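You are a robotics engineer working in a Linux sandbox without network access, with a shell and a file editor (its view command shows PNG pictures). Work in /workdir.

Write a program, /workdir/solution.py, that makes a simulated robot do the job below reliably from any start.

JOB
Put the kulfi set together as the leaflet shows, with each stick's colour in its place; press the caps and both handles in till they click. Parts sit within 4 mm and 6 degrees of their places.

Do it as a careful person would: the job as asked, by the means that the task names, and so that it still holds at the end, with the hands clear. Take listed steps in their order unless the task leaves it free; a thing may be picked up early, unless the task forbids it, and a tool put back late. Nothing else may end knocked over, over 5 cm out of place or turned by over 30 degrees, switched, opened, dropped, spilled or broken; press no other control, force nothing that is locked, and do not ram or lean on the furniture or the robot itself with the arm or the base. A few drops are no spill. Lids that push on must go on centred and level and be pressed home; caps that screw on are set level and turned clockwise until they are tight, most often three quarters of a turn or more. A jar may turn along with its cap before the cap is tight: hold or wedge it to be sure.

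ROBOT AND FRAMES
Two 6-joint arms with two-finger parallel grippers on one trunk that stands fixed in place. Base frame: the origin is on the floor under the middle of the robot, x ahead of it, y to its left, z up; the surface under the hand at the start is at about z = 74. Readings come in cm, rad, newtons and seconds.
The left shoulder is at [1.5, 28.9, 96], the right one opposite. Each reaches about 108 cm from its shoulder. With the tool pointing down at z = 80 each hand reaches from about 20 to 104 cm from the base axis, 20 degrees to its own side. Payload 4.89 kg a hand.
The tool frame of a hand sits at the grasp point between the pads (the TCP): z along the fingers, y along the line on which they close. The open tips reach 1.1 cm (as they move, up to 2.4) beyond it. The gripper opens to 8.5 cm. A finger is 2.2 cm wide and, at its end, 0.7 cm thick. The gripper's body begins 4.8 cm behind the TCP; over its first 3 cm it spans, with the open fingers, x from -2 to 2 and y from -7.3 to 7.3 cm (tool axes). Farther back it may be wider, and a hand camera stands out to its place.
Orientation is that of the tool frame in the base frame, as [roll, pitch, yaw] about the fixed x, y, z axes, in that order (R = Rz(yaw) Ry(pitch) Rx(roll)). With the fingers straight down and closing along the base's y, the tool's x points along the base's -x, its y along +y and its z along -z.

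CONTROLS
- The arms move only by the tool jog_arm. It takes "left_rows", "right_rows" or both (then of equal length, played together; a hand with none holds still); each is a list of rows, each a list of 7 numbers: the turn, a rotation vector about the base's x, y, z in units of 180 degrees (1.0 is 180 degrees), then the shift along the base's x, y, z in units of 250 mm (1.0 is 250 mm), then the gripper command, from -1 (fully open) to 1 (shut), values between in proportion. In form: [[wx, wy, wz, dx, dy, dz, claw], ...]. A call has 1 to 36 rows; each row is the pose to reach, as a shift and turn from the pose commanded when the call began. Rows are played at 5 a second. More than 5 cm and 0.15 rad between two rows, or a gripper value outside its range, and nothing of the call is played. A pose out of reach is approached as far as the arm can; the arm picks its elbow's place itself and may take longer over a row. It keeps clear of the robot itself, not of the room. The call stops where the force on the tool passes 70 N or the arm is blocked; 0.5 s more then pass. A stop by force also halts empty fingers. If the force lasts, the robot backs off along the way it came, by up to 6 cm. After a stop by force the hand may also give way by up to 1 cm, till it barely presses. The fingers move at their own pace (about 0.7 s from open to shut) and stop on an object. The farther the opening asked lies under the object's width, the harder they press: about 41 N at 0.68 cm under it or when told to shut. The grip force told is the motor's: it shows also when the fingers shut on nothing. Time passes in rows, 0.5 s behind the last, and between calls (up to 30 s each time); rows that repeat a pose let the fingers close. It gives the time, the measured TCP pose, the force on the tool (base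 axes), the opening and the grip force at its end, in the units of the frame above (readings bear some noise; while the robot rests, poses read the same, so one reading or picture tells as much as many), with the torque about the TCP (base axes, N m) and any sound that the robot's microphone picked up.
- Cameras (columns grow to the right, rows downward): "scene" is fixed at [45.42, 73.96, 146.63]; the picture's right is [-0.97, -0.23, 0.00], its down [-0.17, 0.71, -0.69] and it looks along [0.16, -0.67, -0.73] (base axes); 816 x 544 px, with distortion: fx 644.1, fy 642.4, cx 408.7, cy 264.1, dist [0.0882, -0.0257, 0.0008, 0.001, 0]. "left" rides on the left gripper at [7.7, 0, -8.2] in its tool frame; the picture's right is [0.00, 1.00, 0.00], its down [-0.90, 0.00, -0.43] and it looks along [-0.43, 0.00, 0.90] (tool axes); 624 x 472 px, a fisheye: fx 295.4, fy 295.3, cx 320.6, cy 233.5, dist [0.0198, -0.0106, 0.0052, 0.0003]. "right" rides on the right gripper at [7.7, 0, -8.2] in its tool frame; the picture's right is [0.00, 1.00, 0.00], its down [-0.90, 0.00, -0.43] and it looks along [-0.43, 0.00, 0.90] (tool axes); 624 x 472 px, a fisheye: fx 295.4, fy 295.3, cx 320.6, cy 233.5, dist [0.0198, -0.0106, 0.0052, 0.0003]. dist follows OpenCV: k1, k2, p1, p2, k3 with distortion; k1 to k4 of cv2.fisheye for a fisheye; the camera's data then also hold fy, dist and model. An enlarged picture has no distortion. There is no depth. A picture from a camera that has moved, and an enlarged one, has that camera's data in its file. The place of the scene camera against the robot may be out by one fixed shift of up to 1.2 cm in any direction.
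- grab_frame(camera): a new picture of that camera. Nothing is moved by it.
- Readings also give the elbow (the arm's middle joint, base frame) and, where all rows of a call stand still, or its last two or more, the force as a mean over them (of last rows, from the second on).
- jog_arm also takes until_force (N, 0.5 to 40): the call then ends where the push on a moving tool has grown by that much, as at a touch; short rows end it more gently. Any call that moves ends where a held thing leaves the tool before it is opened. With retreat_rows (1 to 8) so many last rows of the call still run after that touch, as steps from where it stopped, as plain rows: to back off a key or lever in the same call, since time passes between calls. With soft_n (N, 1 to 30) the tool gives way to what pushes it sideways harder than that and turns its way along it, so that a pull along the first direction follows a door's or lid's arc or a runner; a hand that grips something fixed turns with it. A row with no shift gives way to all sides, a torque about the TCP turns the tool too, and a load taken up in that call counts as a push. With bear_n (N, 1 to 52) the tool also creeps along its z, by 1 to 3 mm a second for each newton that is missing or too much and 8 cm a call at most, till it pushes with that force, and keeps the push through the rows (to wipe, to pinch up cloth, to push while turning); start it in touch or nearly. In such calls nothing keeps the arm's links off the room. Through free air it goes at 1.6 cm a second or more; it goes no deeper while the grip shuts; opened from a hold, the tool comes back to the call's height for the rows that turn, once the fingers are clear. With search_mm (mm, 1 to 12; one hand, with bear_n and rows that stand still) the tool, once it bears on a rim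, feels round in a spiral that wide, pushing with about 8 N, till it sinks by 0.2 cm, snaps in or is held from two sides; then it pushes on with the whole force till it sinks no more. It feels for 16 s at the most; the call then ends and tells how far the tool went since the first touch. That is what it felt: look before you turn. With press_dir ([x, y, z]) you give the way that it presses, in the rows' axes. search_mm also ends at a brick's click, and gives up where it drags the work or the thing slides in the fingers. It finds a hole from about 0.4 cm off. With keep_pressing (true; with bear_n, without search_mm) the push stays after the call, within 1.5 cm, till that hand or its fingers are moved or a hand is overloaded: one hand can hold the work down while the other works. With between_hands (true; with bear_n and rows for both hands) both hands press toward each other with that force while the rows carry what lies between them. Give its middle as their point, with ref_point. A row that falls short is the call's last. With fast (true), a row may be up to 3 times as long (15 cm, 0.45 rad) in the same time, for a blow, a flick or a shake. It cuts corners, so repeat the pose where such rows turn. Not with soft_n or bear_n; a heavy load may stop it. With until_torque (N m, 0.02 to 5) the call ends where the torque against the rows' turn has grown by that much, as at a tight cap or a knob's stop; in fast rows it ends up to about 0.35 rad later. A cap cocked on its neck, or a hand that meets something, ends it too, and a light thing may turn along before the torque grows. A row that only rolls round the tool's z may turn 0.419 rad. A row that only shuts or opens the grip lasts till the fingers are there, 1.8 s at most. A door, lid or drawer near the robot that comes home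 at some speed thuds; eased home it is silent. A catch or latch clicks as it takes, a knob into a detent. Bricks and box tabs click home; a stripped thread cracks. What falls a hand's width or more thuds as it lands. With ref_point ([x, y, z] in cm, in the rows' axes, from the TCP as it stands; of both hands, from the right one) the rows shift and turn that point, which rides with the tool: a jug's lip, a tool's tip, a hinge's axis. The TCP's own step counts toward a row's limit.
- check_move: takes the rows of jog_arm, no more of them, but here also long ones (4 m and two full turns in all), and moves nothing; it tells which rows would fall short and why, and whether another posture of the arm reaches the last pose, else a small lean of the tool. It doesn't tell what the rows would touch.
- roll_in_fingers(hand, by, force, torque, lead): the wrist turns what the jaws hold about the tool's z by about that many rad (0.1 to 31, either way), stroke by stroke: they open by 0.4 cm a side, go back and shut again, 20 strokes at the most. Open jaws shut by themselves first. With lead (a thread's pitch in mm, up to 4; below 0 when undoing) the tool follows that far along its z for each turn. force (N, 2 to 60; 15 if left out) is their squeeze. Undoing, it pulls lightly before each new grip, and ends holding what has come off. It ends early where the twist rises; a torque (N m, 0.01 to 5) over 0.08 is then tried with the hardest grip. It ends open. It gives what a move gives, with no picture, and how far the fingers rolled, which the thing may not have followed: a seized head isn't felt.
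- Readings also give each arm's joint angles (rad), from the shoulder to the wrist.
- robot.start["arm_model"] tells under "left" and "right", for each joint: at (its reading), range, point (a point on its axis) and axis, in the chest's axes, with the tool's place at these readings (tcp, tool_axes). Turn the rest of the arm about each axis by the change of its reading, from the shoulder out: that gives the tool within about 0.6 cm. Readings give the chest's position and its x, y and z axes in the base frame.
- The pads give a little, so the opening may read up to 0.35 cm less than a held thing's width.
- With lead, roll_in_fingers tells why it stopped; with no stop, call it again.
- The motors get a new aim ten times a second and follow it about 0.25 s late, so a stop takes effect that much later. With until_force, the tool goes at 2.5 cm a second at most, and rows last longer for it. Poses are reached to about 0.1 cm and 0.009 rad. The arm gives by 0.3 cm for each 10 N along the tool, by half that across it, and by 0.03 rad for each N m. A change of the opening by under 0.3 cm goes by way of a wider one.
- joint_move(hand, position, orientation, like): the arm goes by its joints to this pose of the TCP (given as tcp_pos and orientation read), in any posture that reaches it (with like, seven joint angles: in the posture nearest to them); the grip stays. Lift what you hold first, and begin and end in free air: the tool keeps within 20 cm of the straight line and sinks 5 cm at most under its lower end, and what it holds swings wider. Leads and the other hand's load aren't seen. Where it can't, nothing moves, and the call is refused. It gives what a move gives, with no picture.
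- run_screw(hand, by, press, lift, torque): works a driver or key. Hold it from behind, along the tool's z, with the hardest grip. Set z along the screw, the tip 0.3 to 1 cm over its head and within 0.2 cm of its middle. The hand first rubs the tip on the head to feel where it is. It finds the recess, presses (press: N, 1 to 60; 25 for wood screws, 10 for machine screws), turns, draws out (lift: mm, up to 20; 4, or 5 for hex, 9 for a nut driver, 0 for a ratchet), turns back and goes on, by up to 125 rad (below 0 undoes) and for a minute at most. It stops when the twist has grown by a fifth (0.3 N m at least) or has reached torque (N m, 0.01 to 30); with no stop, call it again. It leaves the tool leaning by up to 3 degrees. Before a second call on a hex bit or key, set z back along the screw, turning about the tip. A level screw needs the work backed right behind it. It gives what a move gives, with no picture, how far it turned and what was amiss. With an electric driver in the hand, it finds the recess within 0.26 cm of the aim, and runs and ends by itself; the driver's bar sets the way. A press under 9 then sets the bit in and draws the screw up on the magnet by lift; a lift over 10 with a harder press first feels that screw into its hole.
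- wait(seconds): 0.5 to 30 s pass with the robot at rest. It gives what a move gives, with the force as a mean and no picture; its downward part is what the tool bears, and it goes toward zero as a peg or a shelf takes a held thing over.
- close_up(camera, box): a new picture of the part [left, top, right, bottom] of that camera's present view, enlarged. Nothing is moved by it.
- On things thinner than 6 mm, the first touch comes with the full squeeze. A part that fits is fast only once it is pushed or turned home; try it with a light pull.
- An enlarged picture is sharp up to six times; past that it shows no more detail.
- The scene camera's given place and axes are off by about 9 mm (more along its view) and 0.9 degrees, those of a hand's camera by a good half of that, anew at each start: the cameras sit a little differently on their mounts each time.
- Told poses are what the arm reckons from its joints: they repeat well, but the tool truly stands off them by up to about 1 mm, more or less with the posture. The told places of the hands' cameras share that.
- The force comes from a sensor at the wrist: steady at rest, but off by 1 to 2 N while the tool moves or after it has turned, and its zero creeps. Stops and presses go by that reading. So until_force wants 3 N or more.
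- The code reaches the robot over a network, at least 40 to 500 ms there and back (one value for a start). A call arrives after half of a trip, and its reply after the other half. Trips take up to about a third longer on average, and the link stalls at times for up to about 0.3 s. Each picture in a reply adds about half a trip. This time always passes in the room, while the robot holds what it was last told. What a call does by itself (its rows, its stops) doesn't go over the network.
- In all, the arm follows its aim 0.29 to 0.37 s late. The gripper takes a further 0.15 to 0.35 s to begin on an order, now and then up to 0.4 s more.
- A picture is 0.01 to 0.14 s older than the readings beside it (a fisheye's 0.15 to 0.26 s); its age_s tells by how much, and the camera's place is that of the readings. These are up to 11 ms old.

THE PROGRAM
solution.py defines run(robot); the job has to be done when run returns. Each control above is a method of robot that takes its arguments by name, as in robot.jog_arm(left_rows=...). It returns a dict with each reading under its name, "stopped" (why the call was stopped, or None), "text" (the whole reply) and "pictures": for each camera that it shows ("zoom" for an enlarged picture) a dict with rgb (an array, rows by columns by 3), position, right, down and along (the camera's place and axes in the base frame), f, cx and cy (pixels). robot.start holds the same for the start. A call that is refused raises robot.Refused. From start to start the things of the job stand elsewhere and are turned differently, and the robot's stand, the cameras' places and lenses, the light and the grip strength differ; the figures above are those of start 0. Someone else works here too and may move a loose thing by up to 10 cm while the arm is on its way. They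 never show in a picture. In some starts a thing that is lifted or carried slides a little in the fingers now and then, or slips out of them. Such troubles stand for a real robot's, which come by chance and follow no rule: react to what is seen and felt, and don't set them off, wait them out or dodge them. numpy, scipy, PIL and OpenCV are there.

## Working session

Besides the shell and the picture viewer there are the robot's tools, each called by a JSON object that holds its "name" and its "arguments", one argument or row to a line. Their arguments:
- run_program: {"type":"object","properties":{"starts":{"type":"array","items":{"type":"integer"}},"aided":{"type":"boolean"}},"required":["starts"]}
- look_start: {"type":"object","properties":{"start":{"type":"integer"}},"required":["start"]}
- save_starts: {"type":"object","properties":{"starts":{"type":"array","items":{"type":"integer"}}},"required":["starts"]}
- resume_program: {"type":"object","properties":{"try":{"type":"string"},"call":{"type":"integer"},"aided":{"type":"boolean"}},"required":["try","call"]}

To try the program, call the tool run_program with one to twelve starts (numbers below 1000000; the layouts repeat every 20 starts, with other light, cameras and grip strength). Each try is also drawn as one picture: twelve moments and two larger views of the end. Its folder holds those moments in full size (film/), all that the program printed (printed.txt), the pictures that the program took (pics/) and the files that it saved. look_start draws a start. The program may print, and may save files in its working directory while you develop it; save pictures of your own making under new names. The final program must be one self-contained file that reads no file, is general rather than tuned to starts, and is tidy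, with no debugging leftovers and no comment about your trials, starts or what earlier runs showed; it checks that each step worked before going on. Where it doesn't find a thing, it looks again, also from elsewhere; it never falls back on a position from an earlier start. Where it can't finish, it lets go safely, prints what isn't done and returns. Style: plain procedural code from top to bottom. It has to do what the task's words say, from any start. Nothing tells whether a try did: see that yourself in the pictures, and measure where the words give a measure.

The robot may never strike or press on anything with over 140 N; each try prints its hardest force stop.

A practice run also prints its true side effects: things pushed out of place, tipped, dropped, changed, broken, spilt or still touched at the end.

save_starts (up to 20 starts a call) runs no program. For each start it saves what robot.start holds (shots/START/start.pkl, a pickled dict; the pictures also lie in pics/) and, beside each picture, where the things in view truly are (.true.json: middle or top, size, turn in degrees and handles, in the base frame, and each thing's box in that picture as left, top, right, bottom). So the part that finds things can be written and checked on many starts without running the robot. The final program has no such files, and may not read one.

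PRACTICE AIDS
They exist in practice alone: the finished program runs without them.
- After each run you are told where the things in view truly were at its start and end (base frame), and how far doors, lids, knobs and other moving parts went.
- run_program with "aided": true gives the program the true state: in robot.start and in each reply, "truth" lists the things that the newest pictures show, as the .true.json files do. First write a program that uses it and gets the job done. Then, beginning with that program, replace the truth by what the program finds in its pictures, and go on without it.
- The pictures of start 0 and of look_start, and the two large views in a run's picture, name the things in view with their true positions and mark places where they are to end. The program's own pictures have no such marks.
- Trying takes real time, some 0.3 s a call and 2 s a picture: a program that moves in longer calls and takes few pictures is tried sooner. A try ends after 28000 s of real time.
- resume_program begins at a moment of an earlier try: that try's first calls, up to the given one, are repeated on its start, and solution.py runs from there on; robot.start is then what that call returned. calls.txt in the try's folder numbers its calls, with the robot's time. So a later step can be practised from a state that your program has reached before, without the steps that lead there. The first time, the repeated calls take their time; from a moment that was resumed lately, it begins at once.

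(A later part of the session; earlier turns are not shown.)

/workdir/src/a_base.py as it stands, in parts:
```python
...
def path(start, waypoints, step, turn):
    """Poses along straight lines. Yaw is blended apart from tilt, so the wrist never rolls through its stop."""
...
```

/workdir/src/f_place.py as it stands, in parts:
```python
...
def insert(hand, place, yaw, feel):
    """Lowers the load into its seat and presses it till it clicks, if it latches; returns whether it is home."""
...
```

{"name": "run_program", "arguments": {
  "starts": [60,61,62,63,64,65,66,67,68,69,70,71],
  "aided": false
}}

```text
start 60: the program ran to its end; ended at 784 s after 452 calls; force stops 0; side effects: none; picture: runs/026_start60/film.png
truly, at the start (base frame, cm): kulfi stand middle [59.1, 2.9, 76.8], turned -88.0 degrees; kulfi mould middle [51.3, 42.9, 79.0], turned -87.0 degrees; kulfi stick middle [54.6, -21.1, 79.7], turned -90.0 degrees; kulfi mould middle [51.8, 33.9, 79.0], turned -87.0 degrees; kulfi stick middle [48.1, -15.4, 79.7], turned -90.0 degrees; kulfi mould middle [52.4, 24.9, 79.0], turned -87.0 degrees; kulfi stick middle [48.2, -26.5, 79.7], turned -90.0 degrees; kulfi mould middle [61.2, 43.5, 79.0], turned -87.0 degrees; kulfi stick middle [54.6, -15.4, 79.7], turned -90.0 degrees; kulfi mould middle [61.8, 34.5, 79.0], turned -87.0 degrees; kulfi stick middle [48.2, -21.0, 79.7], turned -90.0 degrees; kulfi mould middle [62.3, 25.5, 79.0], turned -87.0 degrees; kulfi stick middle [54.6, -26.6, 79.7], turned -90.0 degrees; mould cap middle [82.1, -35.1, 75.0], turned -26.0 degrees; mould cap middle [63.1, -27.0, 75.4], turned -90.0 degrees; mould cap middle [62.7, -38.6, 75.4], turned 14.0 degrees
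truly, at the end (base frame, cm): kulfi stand middle [59.0, 2.9, 76.8], turned -88.0 degrees; kulfi mould middle [55.3, 2.8, 79.4], turned -143.0 degrees; kulfi stick middle [62.7, 9.4, 83.5], turned -71.0 degrees; kulfi mould middle [55.0, 9.2, 79.4], turned -148.0 degrees; kulfi stick middle [62.9, 3.0, 83.5], turned -84.0 degrees; kulfi mould middle [55.5, -3.6, 79.4], turned -157.0 degrees; kulfi stick middle [63.1, -3.5, 83.5], turned -113.0 degrees; kulfi mould middle [63.1, -3.5, 79.4], turned -134.0 degrees; kulfi stick middle [55.1, 9.2, 83.5], turned -73.0 degrees; kulfi mould middle [62.9, 3.0, 79.4], turned -147.0 degrees; kulfi stick middle [55.2, 2.9, 83.5], turned -74.0 degrees; kulfi mould middle [62.7, 9.4, 79.4], turned -156.0 degrees; kulfi stick middle [55.5, -3.7, 83.5], turned -85.0 degrees; mould cap middle [62.9, 3.0, 84.2], turned 15.0 degrees; mould cap middle [55.0, 9.2, 84.2], turned -103.0 degrees; mould cap middle [55.3, 2.8, 84.2], turned 134.0 degrees
The kulfi set is put together.

start 61: the program ran to its end; ended at 775 s after 455 calls; force stops 0; side effects: none; picture: runs/026_start61/film.png
truly, at the start (base frame, cm): kulfi stand middle [79.7, 3.3, 76.8], turned 101.0 degrees; kulfi mould middle [62.4, 44.8, 79.0], turned -95.0 degrees; kulfi stick middle [64.6, -21.1, 79.7], turned -90.0 degrees; kulfi mould middle [61.7, 35.9, 79.0], turned -95.0 degrees; kulfi stick middle [58.1, -15.4, 79.7], turned -90.0 degrees; kulfi mould middle [61.0, 26.9, 79.0], turned -95.0 degrees; kulfi stick middle [58.2, -26.5, 79.7], turned -90.0 degrees; kulfi mould middle [72.4, 44.0, 79.0], turned -95.0 degrees; kulfi stick middle [64.7, -15.4, 79.7], turned -90.0 degrees; kulfi mould middle [71.7, 35.0, 79.0],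 turned -95.0 degrees; kulfi stick middle [58.2, -21.0, 79.7], turned -90.0 degrees; kulfi mould middle [70.9, 26.1, 79.0], turned -95.0 degrees; kulfi stick middle [64.6, -26.6, 79.7], turned -90.0 degrees; mould cap middle [60.7, 8.7, 75.0], turned -97.0 degrees; mould cap middle [71.4, -32.8, 75.4], turned -40.0 degrees; mould cap middle [92.5, -33.8, 75.0], turned -145.0 degrees
truly, at the end (base frame, cm): kulfi stand middle [79.7, 3.3, 76.8], turned 101.0 degrees; kulfi mould middle [77.2, -3.6, 79.4], turned -121.0 degrees; kulfi stick middle [83.4, 4.2, 83.5], turned -71.0 degrees; kulfi mould middle [75.9, 2.6, 79.4], turned -127.0 degrees; kulfi stick middle [82.2, 10.3, 83.5], turned -97.0 degrees; kulfi mould middle [74.8, 8.9, 79.4], turned -155.0 degrees; kulfi stick middle [74.8, 9.0, 83.5], turned -24.0 degrees; kulfi mould middle [84.6, -2.3, 79.4], turned -116.0 degrees; kulfi stick middle [84.6, -2.2, 83.5], turned -88.0 degrees; kulfi mould middle [82.2, 10.3, 79.4], turned -147.0 degrees; kulfi stick middle [77.1, -3.6, 83.5], turned -56.0 degrees; kulfi mould middle [83.4, 4.1, 79.4], turned -138.0 degrees; kulfi stick middle [75.9, 2.6, 83.5], turned -95.0 degrees; mould cap middle [84.6, -2.3, 84.2], turned -91.0 degrees; mould cap middle [74.8, 8.9, 84.2], turned 138.0 degrees; mould cap middle [83.4, 4.1, 84.2], turned -105.0 degrees
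The kulfi set is put together.

start 62: the program ran to its end; ended at 1054 s after 531 calls; force stops 0; side effects: none; picture: runs/026_start62/film.png
truly, at the start (base frame, cm): kulfi stand middle [65.1, 6.4, 76.8], turned 175.0 degrees; kulfi mould middle [51.3, 46.0, 79.0], turned -96.0 degrees; kulfi stick middle [54.6, -21.1, 79.7], turned -90.0 degrees; kulfi mould middle [50.4, 37.1, 79.0], turned -96.0 degrees; kulfi stick middle [48.1, -15.4, 79.7], turned -90.0 degrees; kulfi mould middle [49.5, 28.1, 79.0], turned -96.0 degrees; kulfi stick middle [48.2, -26.5, 79.7], turned -90.0 degrees; kulfi mould middle [61.3, 45.1, 79.0], turned -96.0 degrees; kulfi stick middle [54.6, -15.4, 79.7], turned -90.0 degrees; kulfi mould middle [60.4, 36.1, 79.0], turned -96.0 degrees; kulfi stick middle [48.2, -21.0, 79.7], turned -90.0 degrees; kulfi mould middle [59.5, 27.1, 79.0], turned -96.0 degrees; kulfi stick middle [54.6, -26.6, 79.7], turned -90.0 degrees; mould cap middle [72.5, -7.0, 75.0], turned -70.0 degrees; mould cap middle [43.3, -5.4, 75.0], turned 38.0 degrees; mould cap middle [61.1, -33.9, 75.4], turned 71.0 degrees
truly, at the end (base frame, cm): kulfi stand middle [65.1, 6.3, 76.8], turned 175.0 degrees; kulfi mould middle [71.2, 2.0, 79.4], turned -132.0 degrees; kulfi stick middle [71.2, 2.0, 83.5], turned -79.0 degrees; kulfi mould middle [64.7, 2.5, 79.4], turned -149.0 degrees; kulfi stick middle [59.1, 10.6, 83.5], turned -77.0 degrees; kulfi mould middle [58.4, 3.0, 79.4], turned -153.0 degrees; kulfi stick middle [58.3, 2.9, 83.5], turned -106.0 degrees; kulfi mould middle [71.8, 9.6, 79.4], turned -132.0 degrees; kulfi stick middle [71.8, 9.6, 83.5], turned -81.0 degrees; kulfi mould middle [59.1, 10.7, 79.4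], turned -143.0 degrees; kulfi stick middle [65.3, 10.0, 83.5], turned -76.0 degrees; kulfi mould middle [65.4, 10.1, 79.4], turned -152.0 degrees; kulfi stick middle [64.7, 2.5, 83.5], turned -86.0 degrees; mould cap middle [64.7, 2.5, 84.2], turned -83.0 degrees; mould cap middle [71.8, 9.6, 84.2], turned 32.0 degrees; mould cap middle [59.1, 10.7, 84.2], turned -171.0 degrees
The kulfi set is put together.

start 63: the program ran to its end; ended at 1146 s after 583 calls; force stops 0; side effects: none; picture: runs/026_start63/film.png
truly, at the start (base frame, cm): kulfi stand middle [60.3, 2.6, 76.8], turned 180.0 degrees; kulfi mould middle [46.8, 36.1, 79.0], turned -90.0 degrees; kulfi stick middle [49.6, -26.1, 79.7], turned -90.0 degrees; kulfi mould middle [46.8, 27.1, 79.0], turned -90.0 degrees; kulfi stick middle [43.1, -20.4, 79.7], turned -90.0 degrees; kulfi mould middle [46.7, 18.1, 79.0], turned -90.0 degrees; kulfi stick middle [43.2, -31.5, 79.7], turned -90.0 degrees; kulfi mould middle [56.8, 36.1, 79.0], turned -90.0 degrees; kulfi stick middle [49.7, -20.4, 79.7], turned -90.0 degrees; kulfi mould middle [56.8, 27.1, 79.0], turned -90.0 degrees; kulfi stick middle [43.2, -26.0, 79.7], turned -90.0 degrees; kulfi mould middle [56.7, 18.1, 79.0], turned -90.0 degrees; kulfi stick middle [49.6, -31.6, 79.7], turned -90.0 degrees; mould cap middle [55.1, -28.7, 75.4], turned -8.0 degrees; mould cap middle [55.3, -40.3, 75.4], turned 109.0 degrees; mould cap middle [82.8, -27.6, 75.0], turned -132.0 degrees
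truly, at the end (base frame, cm): kulfi stand middle [60.3, 2.6, 76.8], turned 180.0 degrees; kulfi mould middle [66.6, 6.5, 79.4], turned -155.0 degrees; kulfi stick middle [49.6, -26.1, 79.7], turned -90.0 degrees; kulfi mould middle [53.9, -1.0, 79.4], turned -155.0 degrees; kulfi stick middle [43.1, -20.4, 79.7], turned -90.0 degrees; kulfi mould middle [53.9, 6.6, 79.4], turned -164.0 degrees; kulfi stick middle [43.2, -31.5, 79.7], turned -90.0 degrees; kulfi mould middle [60.3, -1.1, 79.4], turned -151.0 degrees; kulfi stick middle [49.7, -20.4, 79.7], turned -90.0 degrees; kulfi mould middle [60.4, 6.5, 79.4], turned -161.0 degrees; kulfi stick middle [43.2, -26.0, 79.7], turned -90.0 degrees; kulfi mould middle [66.8, -1.1, 79.4], turned -171.0 degrees; kulfi stick middle [49.6, -31.6, 79.7], turned -90.0 degrees; mould cap middle [60.4, 6.5, 84.2], turned -116.0 degrees; mould cap middle [60.3, -1.1, 84.2], turned -127.0 degrees; mould cap middle [66.6, 6.5, 84.2], turned -103.0 degrees
Not done: cap 3 and the steps after it

start 64: the program ran to its end; ended at 831 s after 449 calls; force stops 0; side effects: none; picture: runs/026_start64/film.png
truly, at the start (base frame, cm): kulfi stand middle [49.1, -1.0, 76.8], turned -150.0 degrees; kulfi mould middle [47.0, 37.9, 79.0], turned -86.0 degrees; kulfi stick middle [49.6, -25.9, 79.7], turned -90.0 degrees; kulfi mould middle [47.7, 28.9, 79.0], turned -86.0 degrees; kulfi stick middle [43.1, -20.6, 79.7], turned -90.0 degrees; kulfi mould middle [48.3, 20.0, 79.0], turned -86.0 degrees; kulfi stick middle [43.0, -31.5, 79.7], turned -90.0 degrees; kulfi mould middle [57.0, 38.6, 79.0], turned -86.0 degrees; kulfi stick middle [49.6, -20.6, 79.7], turned -90.0 degrees; kulfi mould middle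 [57.6, 29.7, 79.0], turned -86.0 degrees; kulfi stick middle [43.0, -26.0, 79.7], turned -90.0 degrees; kulfi mould middle [58.3, 20.7, 79.0], turned -86.0 degrees; kulfi stick middle [49.6, -31.4, 79.7], turned -90.0 degrees; mould cap middle [67.3, -22.6, 75.4], turned -49.0 degrees; mould cap middle [68.5, -5.7, 75.0], turned -134.0 degrees; mould cap middle [51.9, -54.5, 75.0], turned 124.0 degrees
truly, at the end (base frame, cm): kulfi stand middle [49.1, -1.0, 76.8], turned -150.0 degrees; kulfi mould middle [45.6, -7.5, 79.4], turned -150.0 degrees; kulfi stick middle [56.6, -1.0, 83.5], turned -71.0 degrees; kulfi mould middle [52.8, 5.5, 79.4], turned -155.0 degrees; kulfi stick middle [51.1, -4.3, 83.5], turned -80.0 degrees; kulfi mould middle [47.2, 2.3, 79.4], turned -165.0 degrees; kulfi stick middle [45.6, -7.6, 83.5], turned -109.0 degrees; kulfi mould middle [51.1, -4.3, 79.4], turned -149.0 degrees; kulfi stick middle [52.8, 5.5, 83.5], turned -72.0 degrees; kulfi mould middle [56.6, -1.0, 79.4], turned -158.0 degrees; kulfi stick middle [47.2, 2.3, 83.5], turned -67.0 degrees; kulfi mould middle [41.7, -0.9, 79.4], turned -157.0 degrees; kulfi stick middle [41.7, -1.0, 83.5], turned -70.0 degrees; mould cap middle [45.6, -7.5, 84.2], turned -11.0 degrees; mould cap middle [56.6, -1.0, 84.2], turned -125.0 degrees; mould cap middle [41.7, -0.9, 84.2], turned -164.0 degrees
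The kulfi set is put together.

start 65: the program ran to its end; ended at 986 s after 499 calls; force stops 0; side effects: none; picture: runs/026_start65/film.png
truly, at the start (base frame, cm): kulfi stand middle [67.5, 2.0, 76.8], turned -2.0 degrees; kulfi mould middle [50.3, 42.4, 79.0], turned -85.0 degrees; kulfi stick middle [54.6, -21.1, 79.7], turned -90.0 degrees; kulfi mould middle [51.2, 33.4, 79.0], turned -85.0 degrees; kulfi stick middle [48.1, -15.4, 79.7], turned -90.0 degrees; kulfi mould middle [52.0, 24.5, 79.0], turned -85.0 degrees; kulfi stick middle [48.2, -26.5, 79.7], turned -90.0 degrees; kulfi mould middle [60.3, 43.3, 79.0], turned -85.0 degrees; kulfi stick middle [54.6, -15.4, 79.7], turned -90.0 degrees; kulfi mould middle [61.1, 34.4, 79.0], turned -85.0 degrees; kulfi stick middle [48.2, -21.0, 79.7], turned -90.0 degrees; kulfi mould middle [62.0, 25.4, 79.0], turned -85.0 degrees; kulfi stick middle [54.6, -26.6, 79.7], turned -90.0 degrees; mould cap middle [83.8, -24.7, 75.0], turned -96.0 degrees; mould cap middle [53.4, -49.6, 75.0], turned 157.0 degrees; mould cap middle [69.4, -19.0, 75.4], turned -144.0 degrees
truly, at the end (base frame, cm): kulfi stand middle [67.5, 2.0, 76.8], turned -2.0 degrees; kulfi mould middle [74.1, 5.7, 79.4], turned -153.0 degrees; kulfi stick middle [67.5, -1.8, 83.5], turned -80.0 degrees; kulfi mould middle [67.7, 5.9, 79.4], turned -158.0 degrees; kulfi stick middle [73.8, -1.9, 83.5], turned -92.0 degrees; kulfi mould middle [61.1, -1.6, 79.4], turned -170.0 degrees; kulfi stick middle [61.1, -1.5, 83.5], turned -111.0 degrees; kulfi mould middle [73.9, -2.0, 79.4], turned -154.0 degrees; kulfi stick middle [74.1, 5.8, 83.5], turned -84.0 degrees; kulfi mould middle [67.5, -1.8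, 79.4], turned -162.0 degrees; kulfi stick middle [61.2, 6.0, 83.5], turned -76.0 degrees; kulfi mould middle [61.3, 6.0, 79.4], turned -158.0 degrees; kulfi stick middle [67.7, 6.0, 83.5], turned -84.0 degrees; mould cap middle [67.7, 5.9, 84.2], turned -69.0 degrees; mould cap middle [61.1, -1.6, 84.2], turned -121.0 degrees; mould cap middle [73.9, -2.0, 84.2], turned -133.0 degrees
The kulfi set is put together.

start 66: the program ran to its end; ended at 919 s after 454 calls; force stops 0; side effects: none; picture: runs/026_start66/film.png
truly, at the start (base frame, cm): kulfi stand middle [71.6, 7.6, 76.8], turned 175.0 degrees; kulfi mould middle [56.0, 44.2, 79.0], turned -95.0 degrees; kulfi stick middle [59.6, -21.1, 79.7], turned -90.0 degrees; kulfi mould middle [55.2, 35.2, 79.0], turned -95.0 degrees; kulfi stick middle [53.1, -15.4, 79.7], turned -90.0 degrees; kulfi mould middle [54.4, 26.3, 79.0], turned -95.0 degrees; kulfi stick middle [53.2, -26.5, 79.7], turned -90.0 degrees; kulfi mould middle [66.0, 43.3, 79.0], turned -95.0 degrees; kulfi stick middle [59.6, -15.4, 79.7], turned -90.0 degrees; kulfi mould middle [65.2, 34.3, 79.0], turned -95.0 degrees; kulfi stick middle [53.2, -21.0, 79.7], turned -90.0 degrees; kulfi mould middle [64.4, 25.4, 79.0], turned -95.0 degrees; kulfi stick middle [59.6, -26.6, 79.7], turned -90.0 degrees; mould cap middle [86.9, -40.7, 75.0], turned -35.0 degrees; mould cap middle [67.7, -24.0, 75.4], turned -170.0 degrees; mould cap middle [70.0, -32.7, 75.4], turned 143.0 degrees
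truly, at the end (base frame, cm): kulfi stand middle [71.6, 7.7, 76.8], turned 175.0 degrees; kulfi mould middle [72.0, 11.5, 79.4], turned -131.0 degrees; kulfi stick middle [72.0, 11.5, 83.5], turned -73.0 degrees; kulfi mould middle [71.4, 3.9, 79.4], turned -148.0 degrees; kulfi stick middle [65.6, 12.1, 83.5], turned -77.0 degrees; kulfi mould middle [64.9, 4.5, 79.4], turned -155.0 degrees; kulfi stick middle [65.0, 4.6, 83.5], turned -114.0 degrees; kulfi mould middle [78.4, 10.9, 79.4], turned -136.0 degrees; kulfi stick middle [78.4, 10.9, 83.5], turned -81.0 degrees; kulfi mould middle [65.7, 12.1, 79.4], turned -140.0 degrees; kulfi stick middle [77.7, 3.4, 83.5], turned -82.0 degrees; kulfi mould middle [77.7, 3.4, 79.4], turned -160.0 degrees; kulfi stick middle [71.4, 3.9, 83.5], turned -86.0 degrees; mould cap middle [78.4, 10.9, 84.2], turned 0.0 degrees; mould cap middle [71.4, 3.9, 84.2], turned -91.0 degrees; mould cap middle [65.7, 12.1, 84.2], turned -153.0 degrees
The kulfi set is put together.

start 67: the program ran to its end; ended at 881 s after 454 calls; force stops 0; side effects: none; picture: runs/026_start67/film.png
truly, at the start (base frame, cm): kulfi stand middle [65.1, -7.5, 76.8], turned -90.0 degrees; kulfi mould middle [56.9, 34.1, 79.0], turned -96.0 degrees; kulfi stick middle [59.6, -31.1, 79.7], turned -90.0 degrees; kulfi mould middle [55.9, 25.2, 79.0], turned -96.0 degrees; kulfi stick middle [53.1, -25.4, 79.7], turned -90.0 degrees; kulfi mould middle [54.9, 16.2, 79.0], turned -96.0 degrees; kulfi stick middle [53.2, -36.5, 79.7], turned -90.0 degrees; kulfi mould middle [66.8, 33.0, 79.0], turned -96.0 degrees; kulfi stick middle [59.7, -25.4, 79.7], turned -90.0 degrees; kulfi mould middle [65.8, 24.1, 79.0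], turned -96.0 degrees; kulfi stick middle [53.2, -31.0, 79.7], turned -90.0 degrees; kulfi mould middle [64.8, 15.1, 79.0], turned -96.0 degrees; kulfi stick middle [59.6, -36.6, 79.7], turned -90.0 degrees; mould cap middle [52.5, -3.0, 75.0], turned 98.0 degrees; mould cap middle [66.4, -25.4, 75.4], turned -17.0 degrees; mould cap middle [71.9, -56.8, 75.0], turned -126.0 degrees
truly, at the end (base frame, cm): kulfi stand middle [65.1, -7.5, 76.8], turned -90.0 degrees; kulfi mould middle [68.9, -13.9, 79.4], turned -137.0 degrees; kulfi stick middle [61.3, -7.4, 83.5], turned -70.0 degrees; kulfi mould middle [68.9, -7.5, 79.4], turned -151.0 degrees; kulfi stick middle [68.9, -7.5, 83.5], turned -80.0 degrees; kulfi mould middle [61.3, -13.9, 79.4], turned -145.0 degrees; kulfi stick middle [61.3, -1.0, 83.5], turned -23.0 degrees; kulfi mould middle [68.9, -1.1, 79.4], turned -149.0 degrees; kulfi stick middle [69.0, -13.9, 83.5], turned -82.0 degrees; kulfi mould middle [61.3, -1.0, 79.4], turned -155.0 degrees; kulfi stick middle [69.0, -1.1, 83.5], turned -71.0 degrees; kulfi mould middle [61.3, -7.4, 79.4], turned -150.0 degrees; kulfi stick middle [61.2, -13.8, 83.5], turned -99.0 degrees; mould cap middle [68.9, -13.9, 84.2], turned 104.0 degrees; mould cap middle [61.3, -13.9, 84.2], turned -49.0 degrees; mould cap middle [61.3, -7.4, 84.2], turned -30.0 degrees
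The kulfi set is put together.

start 68: the program ran to its end; ended at 794 s after 457 calls; force stops 0; side effects: none; picture: runs/026_start68/film.png
truly, at the start (base frame, cm): kulfi stand middle [64.6, 2.3, 76.8], turned -14.0 degrees; kulfi mould middle [53.5, 40.1, 79.0], turned -77.0 degrees; kulfi stick middle [59.6, -21.1, 79.7], turned -90.0 degrees; kulfi mould middle [55.5, 31.4, 79.0], turned -77.0 degrees; kulfi stick middle [53.1, -15.4, 79.7], turned -90.0 degrees; kulfi mould middle [57.4, 22.6, 79.0], turned -77.0 degrees; kulfi stick middle [53.2, -26.5, 79.7], turned -90.0 degrees; kulfi mould middle [63.3, 42.3, 79.0], turned -77.0 degrees; kulfi stick middle [59.7, -15.4, 79.7], turned -90.0 degrees; kulfi mould middle [65.2, 33.5, 79.0], turned -77.0 degrees; kulfi stick middle [53.2, -21.0, 79.7], turned -90.0 degrees; kulfi mould middle [67.2, 24.8, 79.0], turned -77.0 degrees; kulfi stick middle [59.6, -26.6, 79.7], turned -90.0 degrees; mould cap middle [74.6, -20.5, 75.4], turned -47.0 degrees; mould cap middle [68.1, -50.1, 75.0], turned -155.0 degrees; mould cap middle [65.6, -27.3, 75.4], turned 75.0 degrees
truly, at the end (base frame, cm): kulfi stand middle [64.6, 2.3, 76.8], turned -14.0 degrees; kulfi mould middle [71.8, 4.4, 79.4], turned -159.0 degrees; kulfi stick middle [59.4, 7.7, 83.5], turned -68.0 degrees; kulfi mould middle [65.6, 6.1, 79.4], turned -165.0 degrees; kulfi stick middle [65.6, 6.1, 83.5], turned -80.0 degrees; kulfi mould middle [69.9, -2.9, 79.4], turned 177.0 degrees; kulfi stick middle [57.4, 0.3, 83.5], turned -113.0 degrees; kulfi mould middle [59.4, 7.7, 79.4], turned -165.0 degrees; kulfi stick middle [71.8, 4.5, 83.5], turned -89.0 degrees; kulfi mould middle [63.7, -1.4, 79.4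], turned -163.0 degrees; kulfi stick middle [63.7, -1.4, 83.5], turned -78.0 degrees; kulfi mould middle [57.4, 0.3, 79.4], turned -169.0 degrees; kulfi stick middle [69.9, -2.9, 83.5], turned -90.0 degrees; mould cap middle [71.8, 4.4, 84.2], turned -42.0 degrees; mould cap middle [57.4, 0.3, 84.2], turned -35.0 degrees; mould cap middle [59.4, 7.7, 84.2], turned -38.0 degrees
The kulfi set is put together.

start 69: the program ran to its end; ended at 864 s after 454 calls; force stops 0; side effects: none; picture: runs/026_start69/film.png
truly, at the start (base frame, cm): kulfi stand middle [74.5, 6.7, 76.8], turned -179.0 degrees; kulfi mould middle [60.3, 45.4, 79.0], turned -89.0 degrees; kulfi stick middle [64.6, -21.1, 79.7], turned -90.0 degrees; kulfi mould middle [60.4, 36.4, 79.0], turned -89.0 degrees; kulfi stick middle [58.1, -15.4, 79.7], turned -90.0 degrees; kulfi mould middle [60.6, 27.4, 79.0], turned -89.0 degrees; kulfi stick middle [58.2, -26.5, 79.7], turned -90.0 degrees; kulfi mould middle [70.3, 45.6, 79.0], turned -89.0 degrees; kulfi stick middle [64.6, -15.4, 79.7], turned -90.0 degrees; kulfi mould middle [70.4, 36.6, 79.0], turned -89.0 degrees; kulfi stick middle [58.2, -21.0, 79.7], turned -90.0 degrees; kulfi mould middle [70.6, 27.6, 79.0], turned -89.0 degrees; kulfi stick middle [64.6, -26.6, 79.7], turned -90.0 degrees; mould cap middle [55.2, -2.8, 75.0], turned 10.0 degrees; mould cap middle [94.1, -31.2, 75.0], turned -138.0 degrees; mould cap middle [78.2, -49.8, 75.0], turned -89.0 degrees
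truly, at the end (base frame, cm): kulfi stand middle [74.5, 6.7, 76.8], turned -179.0 degrees; kulfi mould middle [68.1, 10.5, 79.4], turned -137.0 degrees; kulfi stick middle [81.0, 3.0, 83.5], turned -78.0 degrees; kulfi mould middle [80.9, 10.7, 79.4], turned -153.0 degrees; kulfi stick middle [74.6, 3.0, 83.5], turned -84.0 degrees; kulfi mould middle [68.2, 2.9, 79.4], turned -159.0 degrees; kulfi stick middle [68.2, 2.8, 83.5], turned -26.0 degrees; kulfi mould middle [74.6, 2.9, 79.4], turned -144.0 degrees; kulfi stick middle [81.0, 10.7, 83.5], turned -87.0 degrees; kulfi mould middle [81.0, 3.0, 79.4], turned -155.0 degrees; kulfi stick middle [74.5, 10.6, 83.5], turned -75.0 degrees; kulfi mould middle [74.5, 10.6, 79.4], turned -157.0 degrees; kulfi stick middle [68.1, 10.4, 83.5], turned -79.0 degrees; mould cap middle [81.0, 3.0, 84.2], turned 3.0 degrees; mould cap middle [80.9, 10.7, 84.2], turned -110.0 degrees; mould cap middle [68.2, 2.9, 84.2], turned -2.0 degrees
The kulfi set is put together.

start 70: the program ran to its end; ended at 837 s after 453 calls; force stops 0; side effects: none; picture: runs/026_start70/film.png
truly, at the start (base frame, cm): kulfi stand middle [71.6, 2.8, 76.8], turned -89.0 degrees; kulfi mould middle [63.3, 43.4, 79.0], turned -94.0 degrees; kulfi stick middle [64.6, -21.1, 79.7], turned -90.0 degrees; kulfi mould middle [62.6, 34.4, 79.0], turned -94.0 degrees; kulfi stick middle [58.1, -15.4, 79.7], turned -90.0 degrees; kulfi mould middle [62.0, 25.5, 79.0], turned -94.0 degrees; kulfi stick middle [58.2, -26.5, 79.7], turned -90.0 degrees; kulfi mould middle [73.2, 42.7, 79.0], turned -94.0 degrees; kulfi stick middle [64.6, -15.4, 79.7], turned -90.0 degrees; kulfi mould middle [72.6, 33.7, 79.0],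 turned -94.0 degrees; kulfi stick middle [58.2, -21.0, 79.7], turned -90.0 degrees; kulfi mould middle [72.0, 24.8, 79.0], turned -94.0 degrees; kulfi stick middle [64.6, -26.6, 79.7], turned -90.0 degrees; mould cap middle [80.1, -25.3, 75.4], turned -159.0 degrees; mould cap middle [70.7, -31.7, 75.4], turned 19.0 degrees; mould cap middle [55.4, -47.2, 75.0], turned 60.0 degrees
truly, at the end (base frame, cm): kulfi stand middle [71.6, 2.8, 76.8], turned -89.0 degrees; kulfi mould middle [75.6, -3.5, 79.4], turned -130.0 degrees; kulfi stick middle [75.3, 9.2, 83.5], turned -72.0 degrees; kulfi mould middle [67.8, 2.8, 79.4], turned -141.0 degrees; kulfi stick middle [75.5, 2.9, 83.5], turned -85.0 degrees; kulfi mould middle [75.4, 9.3, 79.4], turned -157.0 degrees; kulfi stick middle [75.5, -3.5, 83.5], turned -33.0 degrees; kulfi mould middle [75.4, 2.9, 79.4], turned -120.0 degrees; kulfi stick middle [67.7, 9.2, 83.5], turned -74.0 degrees; kulfi mould middle [67.7, 9.2, 79.4], turned -143.0 degrees; kulfi stick middle [67.8, 2.7, 83.5], turned -76.0 degrees; kulfi mould middle [67.9, -3.6, 79.4], turned -146.0 degrees; kulfi stick middle [67.8, -3.6, 83.5], turned -88.0 degrees; mould cap middle [75.4, 9.3, 84.2], turned -135.0 degrees; mould cap middle [67.8, 2.8, 84.2], turned -95.0 degrees; mould cap middle [75.6, -3.5, 84.2], turned 163.0 degrees
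The kulfi set is put together.

start 71: the program ran to its end; ended at 876 s after 535 calls; force stops 0; side effects: none; picture: runs/026_start71/film.png
truly, at the start (base frame, cm): kulfi stand middle [57.5, -1.8, 76.8], turned 81.0 degrees; kulfi mould middle [52.1, 39.7, 79.0], turned -93.0 degrees; kulfi stick middle [54.6, -26.1, 79.7], turned -90.0 degrees; kulfi mould middle [51.6, 30.7, 79.0], turned -93.0 degrees; kulfi stick middle [48.1, -20.4, 79.7], turned -90.0 degrees; kulfi mould middle [51.0, 21.7, 79.0], turned -93.0 degrees; kulfi stick middle [48.2, -31.5, 79.7], turned -90.0 degrees; kulfi mould middle [62.1, 39.0, 79.0], turned -93.0 degrees; kulfi stick middle [54.6, -20.4, 79.7], turned -90.0 degrees; kulfi mould middle [61.6, 30.1, 79.0], turned -93.0 degrees; kulfi stick middle [48.2, -26.0, 79.7], turned -90.0 degrees; kulfi mould middle [61.0, 21.1, 79.0], turned -93.0 degrees; kulfi stick middle [54.6, -31.6, 79.7], turned -90.0 degrees; mould cap middle [43.4, -7.4, 75.0], turned -105.0 degrees; mould cap middle [60.7, -56.2, 75.0], turned 36.0 degrees; mould cap middle [60.6, -32.7, 75.4], turned -144.0 degrees
truly, at the end (base frame, cm): kulfi stand middle [57.5, -1.8, 76.8], turned 81.0 degrees; kulfi mould middle [62.3, 3.9, 79.4], turned -140.0 degrees; kulfi stick middle [54.6, -26.1, 79.7], turned -90.0 degrees; kulfi mould middle [53.8, -1.1, 79.4], turned -155.0 degrees; kulfi stick middle [48.1, -20.4, 79.7], turned -90.0 degrees; kulfi mould middle [52.7, -7.4, 79.4], turned -163.0 degrees; kulfi stick middle [48.2, -31.5, 79.7], turned -90.0 degrees; kulfi mould middle [60.3, -8.7, 79.4], turned -148.0 degrees; kulfi stick middle [54.6, -20.4, 79.7], turned -90.0 degrees; kulfi mould middle [54.8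, 5.2, 79.4], turned -150.0 degrees; kulfi stick middle [48.2, -26.0, 79.7], turned -90.0 degrees; kulfi mould middle [61.3, -2.4, 79.4], turned -161.0 degrees; kulfi stick middle [54.6, -31.6, 79.7], turned -90.0 degrees; mould cap middle [43.4, -7.4, 75.0], turned -105.0 degrees; mould cap middle [53.8, -1.1, 84.2], turned 155.0 degrees; mould cap middle [60.3, -8.7, 84.2], turned 98.0 degrees
Not done: cap 1 and the steps after it
```

```bash
cd /workdir && ls runs/026_start63 runs/026_start71 && ls runs/026_start71/pics | wc -l && tail -n 60 runs/026_start71/calls.txt | cut -c1-170; cat dev/off.py
```

```text
runs/026_start63:
calls.txt
film
film.png
pics
printed.txt
solution.py

runs/026_start71:
calls.txt
film
film.png
pics
printed.txt
solution.py
422
476 797.3 s jog_arm
477 797.4 s grab_frame
478 800.0 s jog_arm
479 800.1 s grab_frame
480 806.0 s jog_arm
481 806.1 s close_up
482 806.4 s grab_frame
483 808.9 s jog_arm
484 809.0 s grab_frame
485 810.6 s jog_arm
486 810.7 s grab_frame
487 812.4 s jog_arm
488 812.5 s grab_frame
489 814.6 s jog_arm
490 814.7 s grab_frame
491 817.5 s jog_arm
492 817.6 s grab_frame
493 823.6 s jog_arm
494 823.7 s close_up
495 823.9 s grab_frame
496 826.5 s jog_arm
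497 826.6 s grab_frame
498 828.2 s jog_arm
499 828.4 s grab_frame
500 830.0 s jog_arm
501 830.1 s grab_frame
502 832.2 s jog_arm
503 832.3 s grab_frame
504 834.8 s jog_arm
505 834.9 s grab_frame
506 839.8 s jog_arm
507 839.9 s close_up
508 840.1 s grab_frame
509 842.8 s jog_arm
510 842.9 s grab_frame
511 844.5 s jog_arm
512 844.6 s grab_frame
513 846.3 s jog_arm
514 846.4 s grab_frame
515 848.5 s jog_arm
516 848.6 s grab_frame
517 851.0 s jog_arm
518 851.2 s grab_frame
519 857.0 s jog_arm
520 857.1 s close_up
521 857.3 s grab_frame
522 859.9 s jog_arm
523 860.0 s grab_frame
524 861.5 s jog_arm
525 861.6 s grab_frame
526 863.3 s jog_arm
527 863.4 s grab_frame
528 865.5 s jog_arm
529 865.6 s grab_frame
530 868.1 s jog_arm
531 868.2 s grab_frame
532 873.2 s jog_arm
533 873.3 s close_up
534 873.5 s grab_frame
535 876.2 s jog_arm
import sys,pickle,json,glob,time,os
import numpy as np, cv2
from PIL import Image
sys.path.insert(0,'/workdir/dev'); import mont
np.set_printoptions(precision=3,suppress=True,linewidth=160)
for f in sorted(glob.glob('/workdir/src/[a-y]_*.py')): exec(compile(open(f).read(),f,'exec'))
class FakeRobot: pass
def init(start):
    r=FakeRobot(); r.start=start
    S.clear(); S.update(robot=r,reply=start,mount={h:np.zeros(6) for h in OTHER},table=74.0,seated=[],load={h:None for h in OTHER},handles=[],trays={})
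def shots(s):
    d=pickle.load(open(f'/workdir/shots/{s}/start.pkl','rb')); init(d)
    T={}
    for c in ['scene','left','right']:
        for t in json.load(open(f'/workdir/shots/{s}/pics/000_{c}.true.json'))['things']: T[(t['name'],tuple(t['centre']))]=t
    return d,list(T.values())
def draw(p,P,col=(0,255,0),img=None,r=1):
    im=(p['rgb'] if img is None else img).copy()
    if len(P):
        for u in project(p,np.array(P)[:,:3]):
            if np.all(abs(u)<5000): cv2.circle(im,(int(round(u[0])),int(round(u[1]))),r,col,-1)
    return im
def show(ims,cols,scale=1.0,labels=None,out='/workdir/v/a.jpg'): mont.mont(ims,out,cols,scale,labels)
def load(run):
    d=f'/workdir/runs/{run}' if not run.startswith('/') else run
    D=pickle.load(open(d+'/log.pkl','rb')); files={}
    for f in sorted(glob.glob(d+'/pics/*.png')):
        files[int(np.array(Image.open(f).convert('RGB'))[::7,::7].sum())]=f
    for l in D['log']: l['file']=files.get(l['sig'])
    return D['log']
def pic(l):
    r=FakeRobot(); r.start=pickle.load(open('/workdir/shots/0/start.pkl','rb'))
    S.clear(); S.update(__import__('copy').deepcopy(l['S'])); S['robot']=r; S['reply']=r.start
    if 'filled' in S: S['seated']=[(k,i) for i,f in enumerate(S['filled']) for k in LAYERS[:f]]+[('handle',e) for e in S['handles']]
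    rgb=np.array(Image.open(l['file']).convert('RGB')); tone=np.sqrt(rgb.astype(np.float32)+8)*16
    S['reply']={**S['reply'],**l['reply']}
    return {'tools':{h:pose(h) for h in OTHER},'widths':{h:opening(h) for h in OTHER},**l['pic'],'rgb':rgb,'tone':cv2.GaussianBlur(tone,(0,0),0.8)}

def big(p,k=2):
    b={**p,'rgb':cv2.resize(p['rgb'],None,fx=k,fy=k,interpolation=cv2.INTER_CUBIC),'f':p['f']*k,'cx':p['cx']*k+(k-1)/2,'cy':p['cy']*k+(k-1)/2}
    if 'fy' in b: b['fy']*=k
    return b
def over(p,kind,w,k=1,gam=0.7):
    o=part_outline(kind,w,p['eye']); o=o[in_sight(p,o[:,:3],kind,w,-np.inf)]; b=big(p,k)
    return draw(b,o,img=np.clip((b['rgb']/255.)**gam*255,0,255).astype(np.uint8))
```

```bash
cd /workdir && ls runs/026_start71/pics/*.png | sed 's/.*\///' | tr '\n' ' ' | cut -c1-3500; echo; sed -n 1,50p runs/026_start71/calls.txt | awk '{printf "%s:%s ", $1,$4}'; echo; cat runs/026_start71/pics/$(ls runs/026_start71/pics | grep json | sed -n 30p) | head -c 900; cat dev/mont.py
```

```text
000_left.png 000_right.png 000_scene.png 002_zoom.png 005_zoom.png 007_zoom.png 010_zoom.png 014_zoom.png 016_zoom.png 019_zoom.png 021_zoom.png 024_zoom.png 025_zoom.png 027_right.png 029_right.png 032_right.png 034_right.png 036_right.png 039_left.png 041_left.png 043_left.png 046_zoom.png 056_zoom.png 066_zoom.png 067_zoom.png 076_zoom.png 079_zoom.png 089_zoom.png 100_zoom.png 101_zoom.png 109_zoom.png 111_zoom.png 121_zoom.png 131_zoom.png 132_zoom.png 140_zoom.png 142_zoom.png 143_left.png 145_zoom.png 155_zoom.png 164_zoom.png 165_zoom.png 173_zoom.png 175_zoom.png 184_zoom.png 193_zoom.png 194_zoom.png 202_zoom.png 204_zoom.png 213_zoom.png 222_zoom.png 223_zoom.png 231_zoom.png 233_zoom.png 241_zoom.png 242_zoom.png 249_zoom.png 251_zoom.png 259_zoom.png 260_zoom.png 268_zoom.png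 270_zoom.png 271_right.png 273_zoom.png 281_zoom.png 282_zoom.png 289_zoom.png 291_zoom.png 299_zoom.png 300_zoom.png 307_zoom.png 310_zoom.png 311_right.png 318_zoom.png 319_zoom.png 327_zoom.png 329_right.png 331_right.png 333_right.png 335_right.png 337_right.png 339_zoom.png 340_right.png 342_right.png 344_right.png 346_right.png 348_right.png 351_right.png 353_zoom.png 354_right.png 356_right.png 358_right.png 360_right.png 362_right.png 364_right.png 366_zoom.png 367_right.png 369_right.png 371_right.png 373_right.png 376_right.png 378_right.png 380_zoom.png 381_right.png 383_zoom.png 384_right.png 386_right.png 388_right.png 390_right.png 392_right.png 394_right.png 397_zoom.png 398_right.png 400_right.png 402_right.png 404_right.png 406_right.png 408_right.png 410_zoom.png 411_right.png 413_right.png 415_right.png 417_right.png 419_right.png 421_right.png 424_zoom.png 425_right.png 427_right.png 429_right.png 431_right.png 433_right.png 435_right.png 437_zoom.png 438_right.png 440_right.png 442_right.png 444_right.png 446_right.png 448_right.png 450_zoom.png 451_right.png 454_right.png 456_right.png 458_right.png 460_right.png 462_right.png 464_zoom.png 465_right.png 467_right.png 469_right.png 471_right.png 473_right.png 475_right.png 477_zoom.png 478_right.png 480_right.png 482_right.png 485_right.png 487_right.png 489_right.png 491_zoom.png 492_right.png 494_right.png 496_right.png 498_right.png 500_right.png 502_right.png 504_zoom.png 505_right.png 507_right.png 509_right.png 511_right.png 513_right.png 515_right.png 518_zoom.png 519_right.png 521_right.png 523_right.png 525_right.png 527_right.png 529_right.png 531_zoom.png 532_right.png 534_right.png 536_right.png 538_right.png 540_right.png 542_right.png 544_zoom.png 545_right.png 547_right.png 549_right.png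 551_right.png 554_right.png 556_right.png 558_zoom.png 559_right.png 561_right.png 563_right.png 565_right.png 567_right.png 569_right.png 571_zoom.png 572_right.png 574_right.png 576_right.png 578_right.png 580_right.png 582_right.png 584_zoom.png 585_right.png 

1:jog_arm 2:close_up 3:jog_arm 4:close_up 5:jog_arm 6:close_up 7:jog_arm 8:close_up 9:jog_arm 10:jog_arm 11:close_up 12:jog_arm 13:close_up 14:jog_arm 15:close_up 16:jog_arm 17:close_up 18:jog_arm 19:close_up 20:close_up 21:jog_arm 22:grab_frame 23:jog_arm 24:grab_frame 25:jog_arm 26:grab_frame 27:jog_arm 28:grab_frame 29:jog_arm 30:grab_frame 31:jog_arm 32:grab_frame 33:jog_arm 34:grab_frame 35:jog_arm 36:grab_frame 37:jog_arm 38:close_up 39:jog_arm 40:jog_arm 41:jog_arm 42:jog_arm 43:jog_arm 44:jog_arm 45:jog_arm 46:close_up 47:jog_arm 48:jog_arm 49:jog_arm 50:jog_arm 
{"position": [54.73, -7.1, 99.43], "right": [-0.5814, 0.8136, 0.0039], "down": [0.7349, 0.5231, 0.4315], "along": [0.3491, 0.2538, -0.9021], "f": 635.7, "cx": 298.9, "cy": 171.8, "age_s": 0.214}import sys
from PIL import Image, ImageDraw
def mont(files, out, cols, scale=1.0, labels=None):
    ims=[Image.open(f).convert('RGB') if isinstance(f,str) else Image.fromarray(f) for f in files]
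    w=int(max(i.width for i in ims)*scale); h=int(max(i.height for i in ims)*scale)
    rows=(len(ims)+cols-1)//cols
    M=Image.new('RGB',(w*cols,h*rows))
    for k,i in enumerate(ims):
        i=i.resize((int(i.width*scale),int(i.height*scale)),Image.LANCZOS)
        l = labels[k] if labels else (files[k][-24:] if isinstance(files[k],str) else str(k))
        d=ImageDraw.Draw(i); d.rectangle([0,0,6*len(l)+4,12],fill=(0,0,0)); d.text((2,0),l,fill=(255,255,0))
        M.paste(i,((k%cols)*w,(k//cols)*h))
    M.save(out,quality=85)
if __name__=='__main__':
    mont(sys.argv[4:],sys.argv[1],int(sys.argv[2]),float(sys.argv[3]))
```

```bash
cd /workdir && python -c "
import sys; sys.path.insert(0,'dev'); import mont, numpy as np
from PIL import Image
im=Image.open('runs/026_start71/film.png'); print(im.size); im.convert('RGB').resize((1500,int(im.size[1]*1500/im.size[0]))).save('v/a.jpg',quality=85)"
```

```text
(1280, 1000)
```

View /workdir/v/a.jpg

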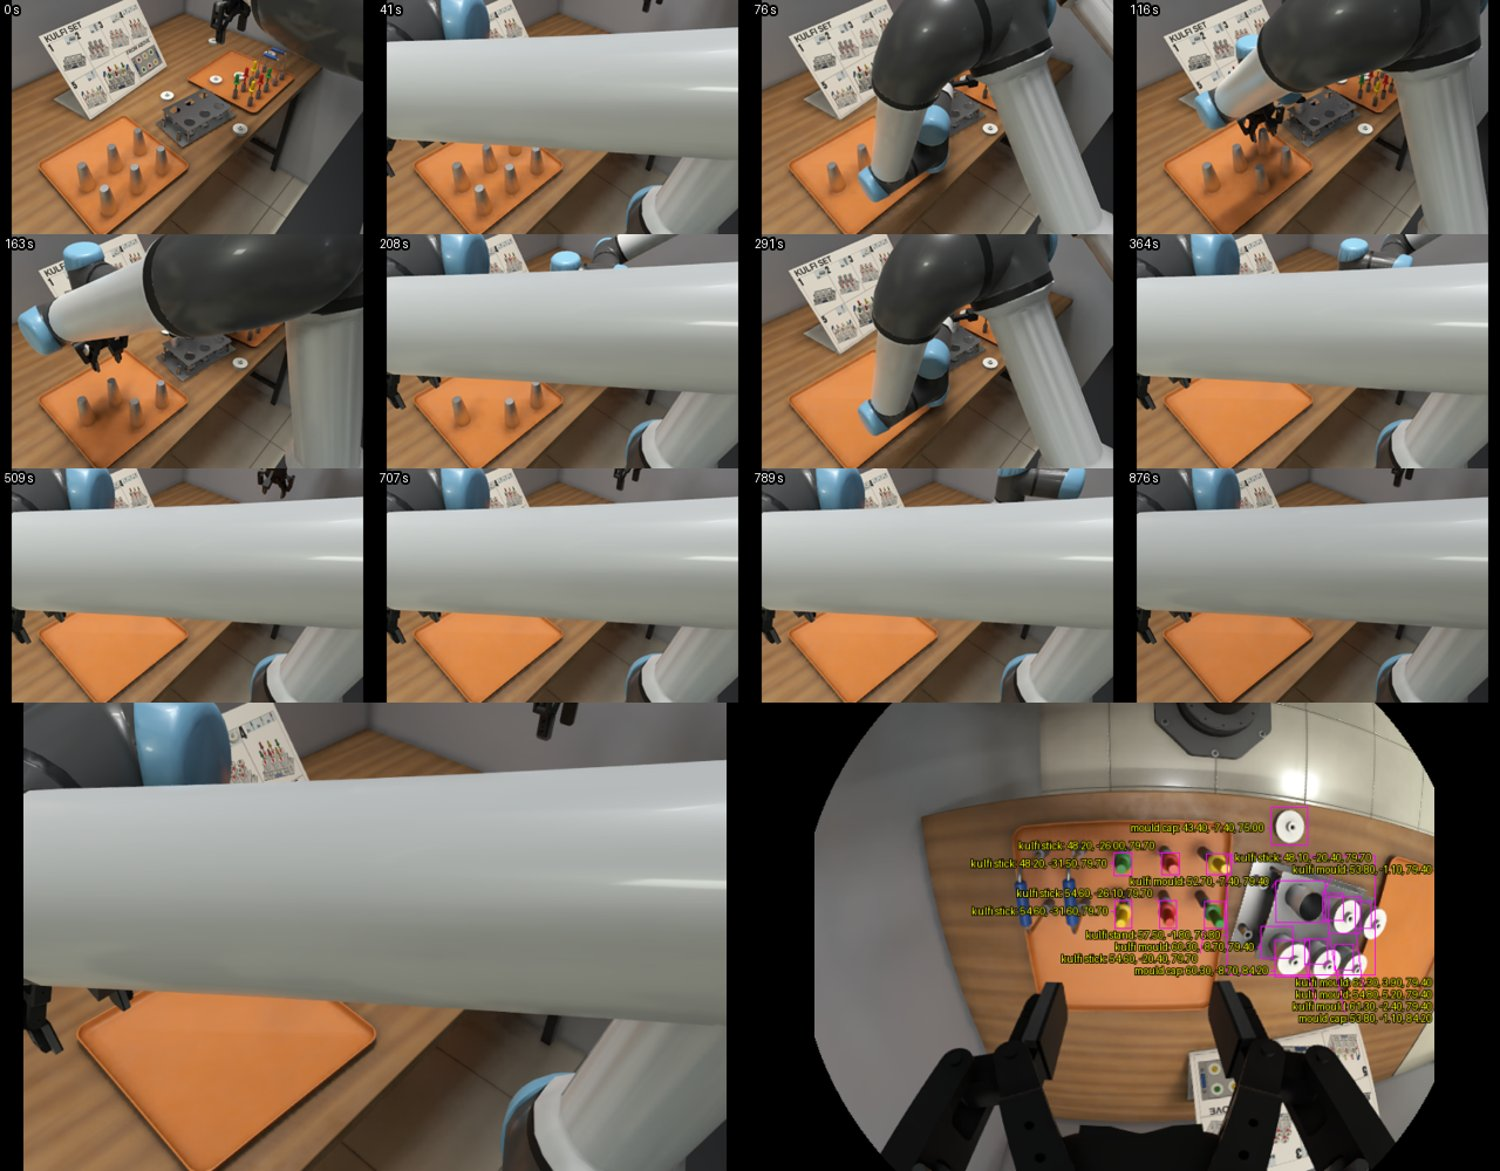

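```bash
cd /workdir && ls runs/026_start63/pics/*.png | sed 's/.*\///' | tr '\n' ' ' | cut -c900-1900; echo; python dev/mont.py v/a.jpg 3 0.8 runs/026_start71/pics/{310_zoom,339_zoom,353_zoom,340_right,270_zoom,584_zoom}.png
```

```text
_zoom.png 297_zoom.png 298_right.png 300_zoom.png 308_zoom.png 309_zoom.png 316_zoom.png 318_zoom.png 326_zoom.png 327_zoom.png 334_zoom.png 337_zoom.png 344_zoom.png 345_zoom.png 352_zoom.png 355_zoom.png 362_zoom.png 363_zoom.png 370_zoom.png 373_right.png 375_right.png 377_right.png 379_right.png 381_right.png 383_zoom.png 384_right.png 386_right.png 388_right.png 390_right.png 392_right.png 394_right.png 397_zoom.png 398_right.png 400_right.png 402_right.png 404_right.png 406_right.png 408_right.png 410_zoom.png 411_right.png 413_right.png 415_right.png 417_right.png 419_right.png 421_right.png 424_zoom.png 425_right.png 427_right.png 429_right.png 431_right.png 433_right.png 435_right.png 437_zoom.png 438_right.png 440_right.png 442_right.png 444_right.png 446_right.png 448_right.png 451_zoom.png 452_right.png 454_right.png 456_right.png 458_right.png 460_right.png 462_right.png 464_zoom.png 465_right.png 467_right.png 469_right.png 471_right.png 473_right.png 475_right.png 478_zoo
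```

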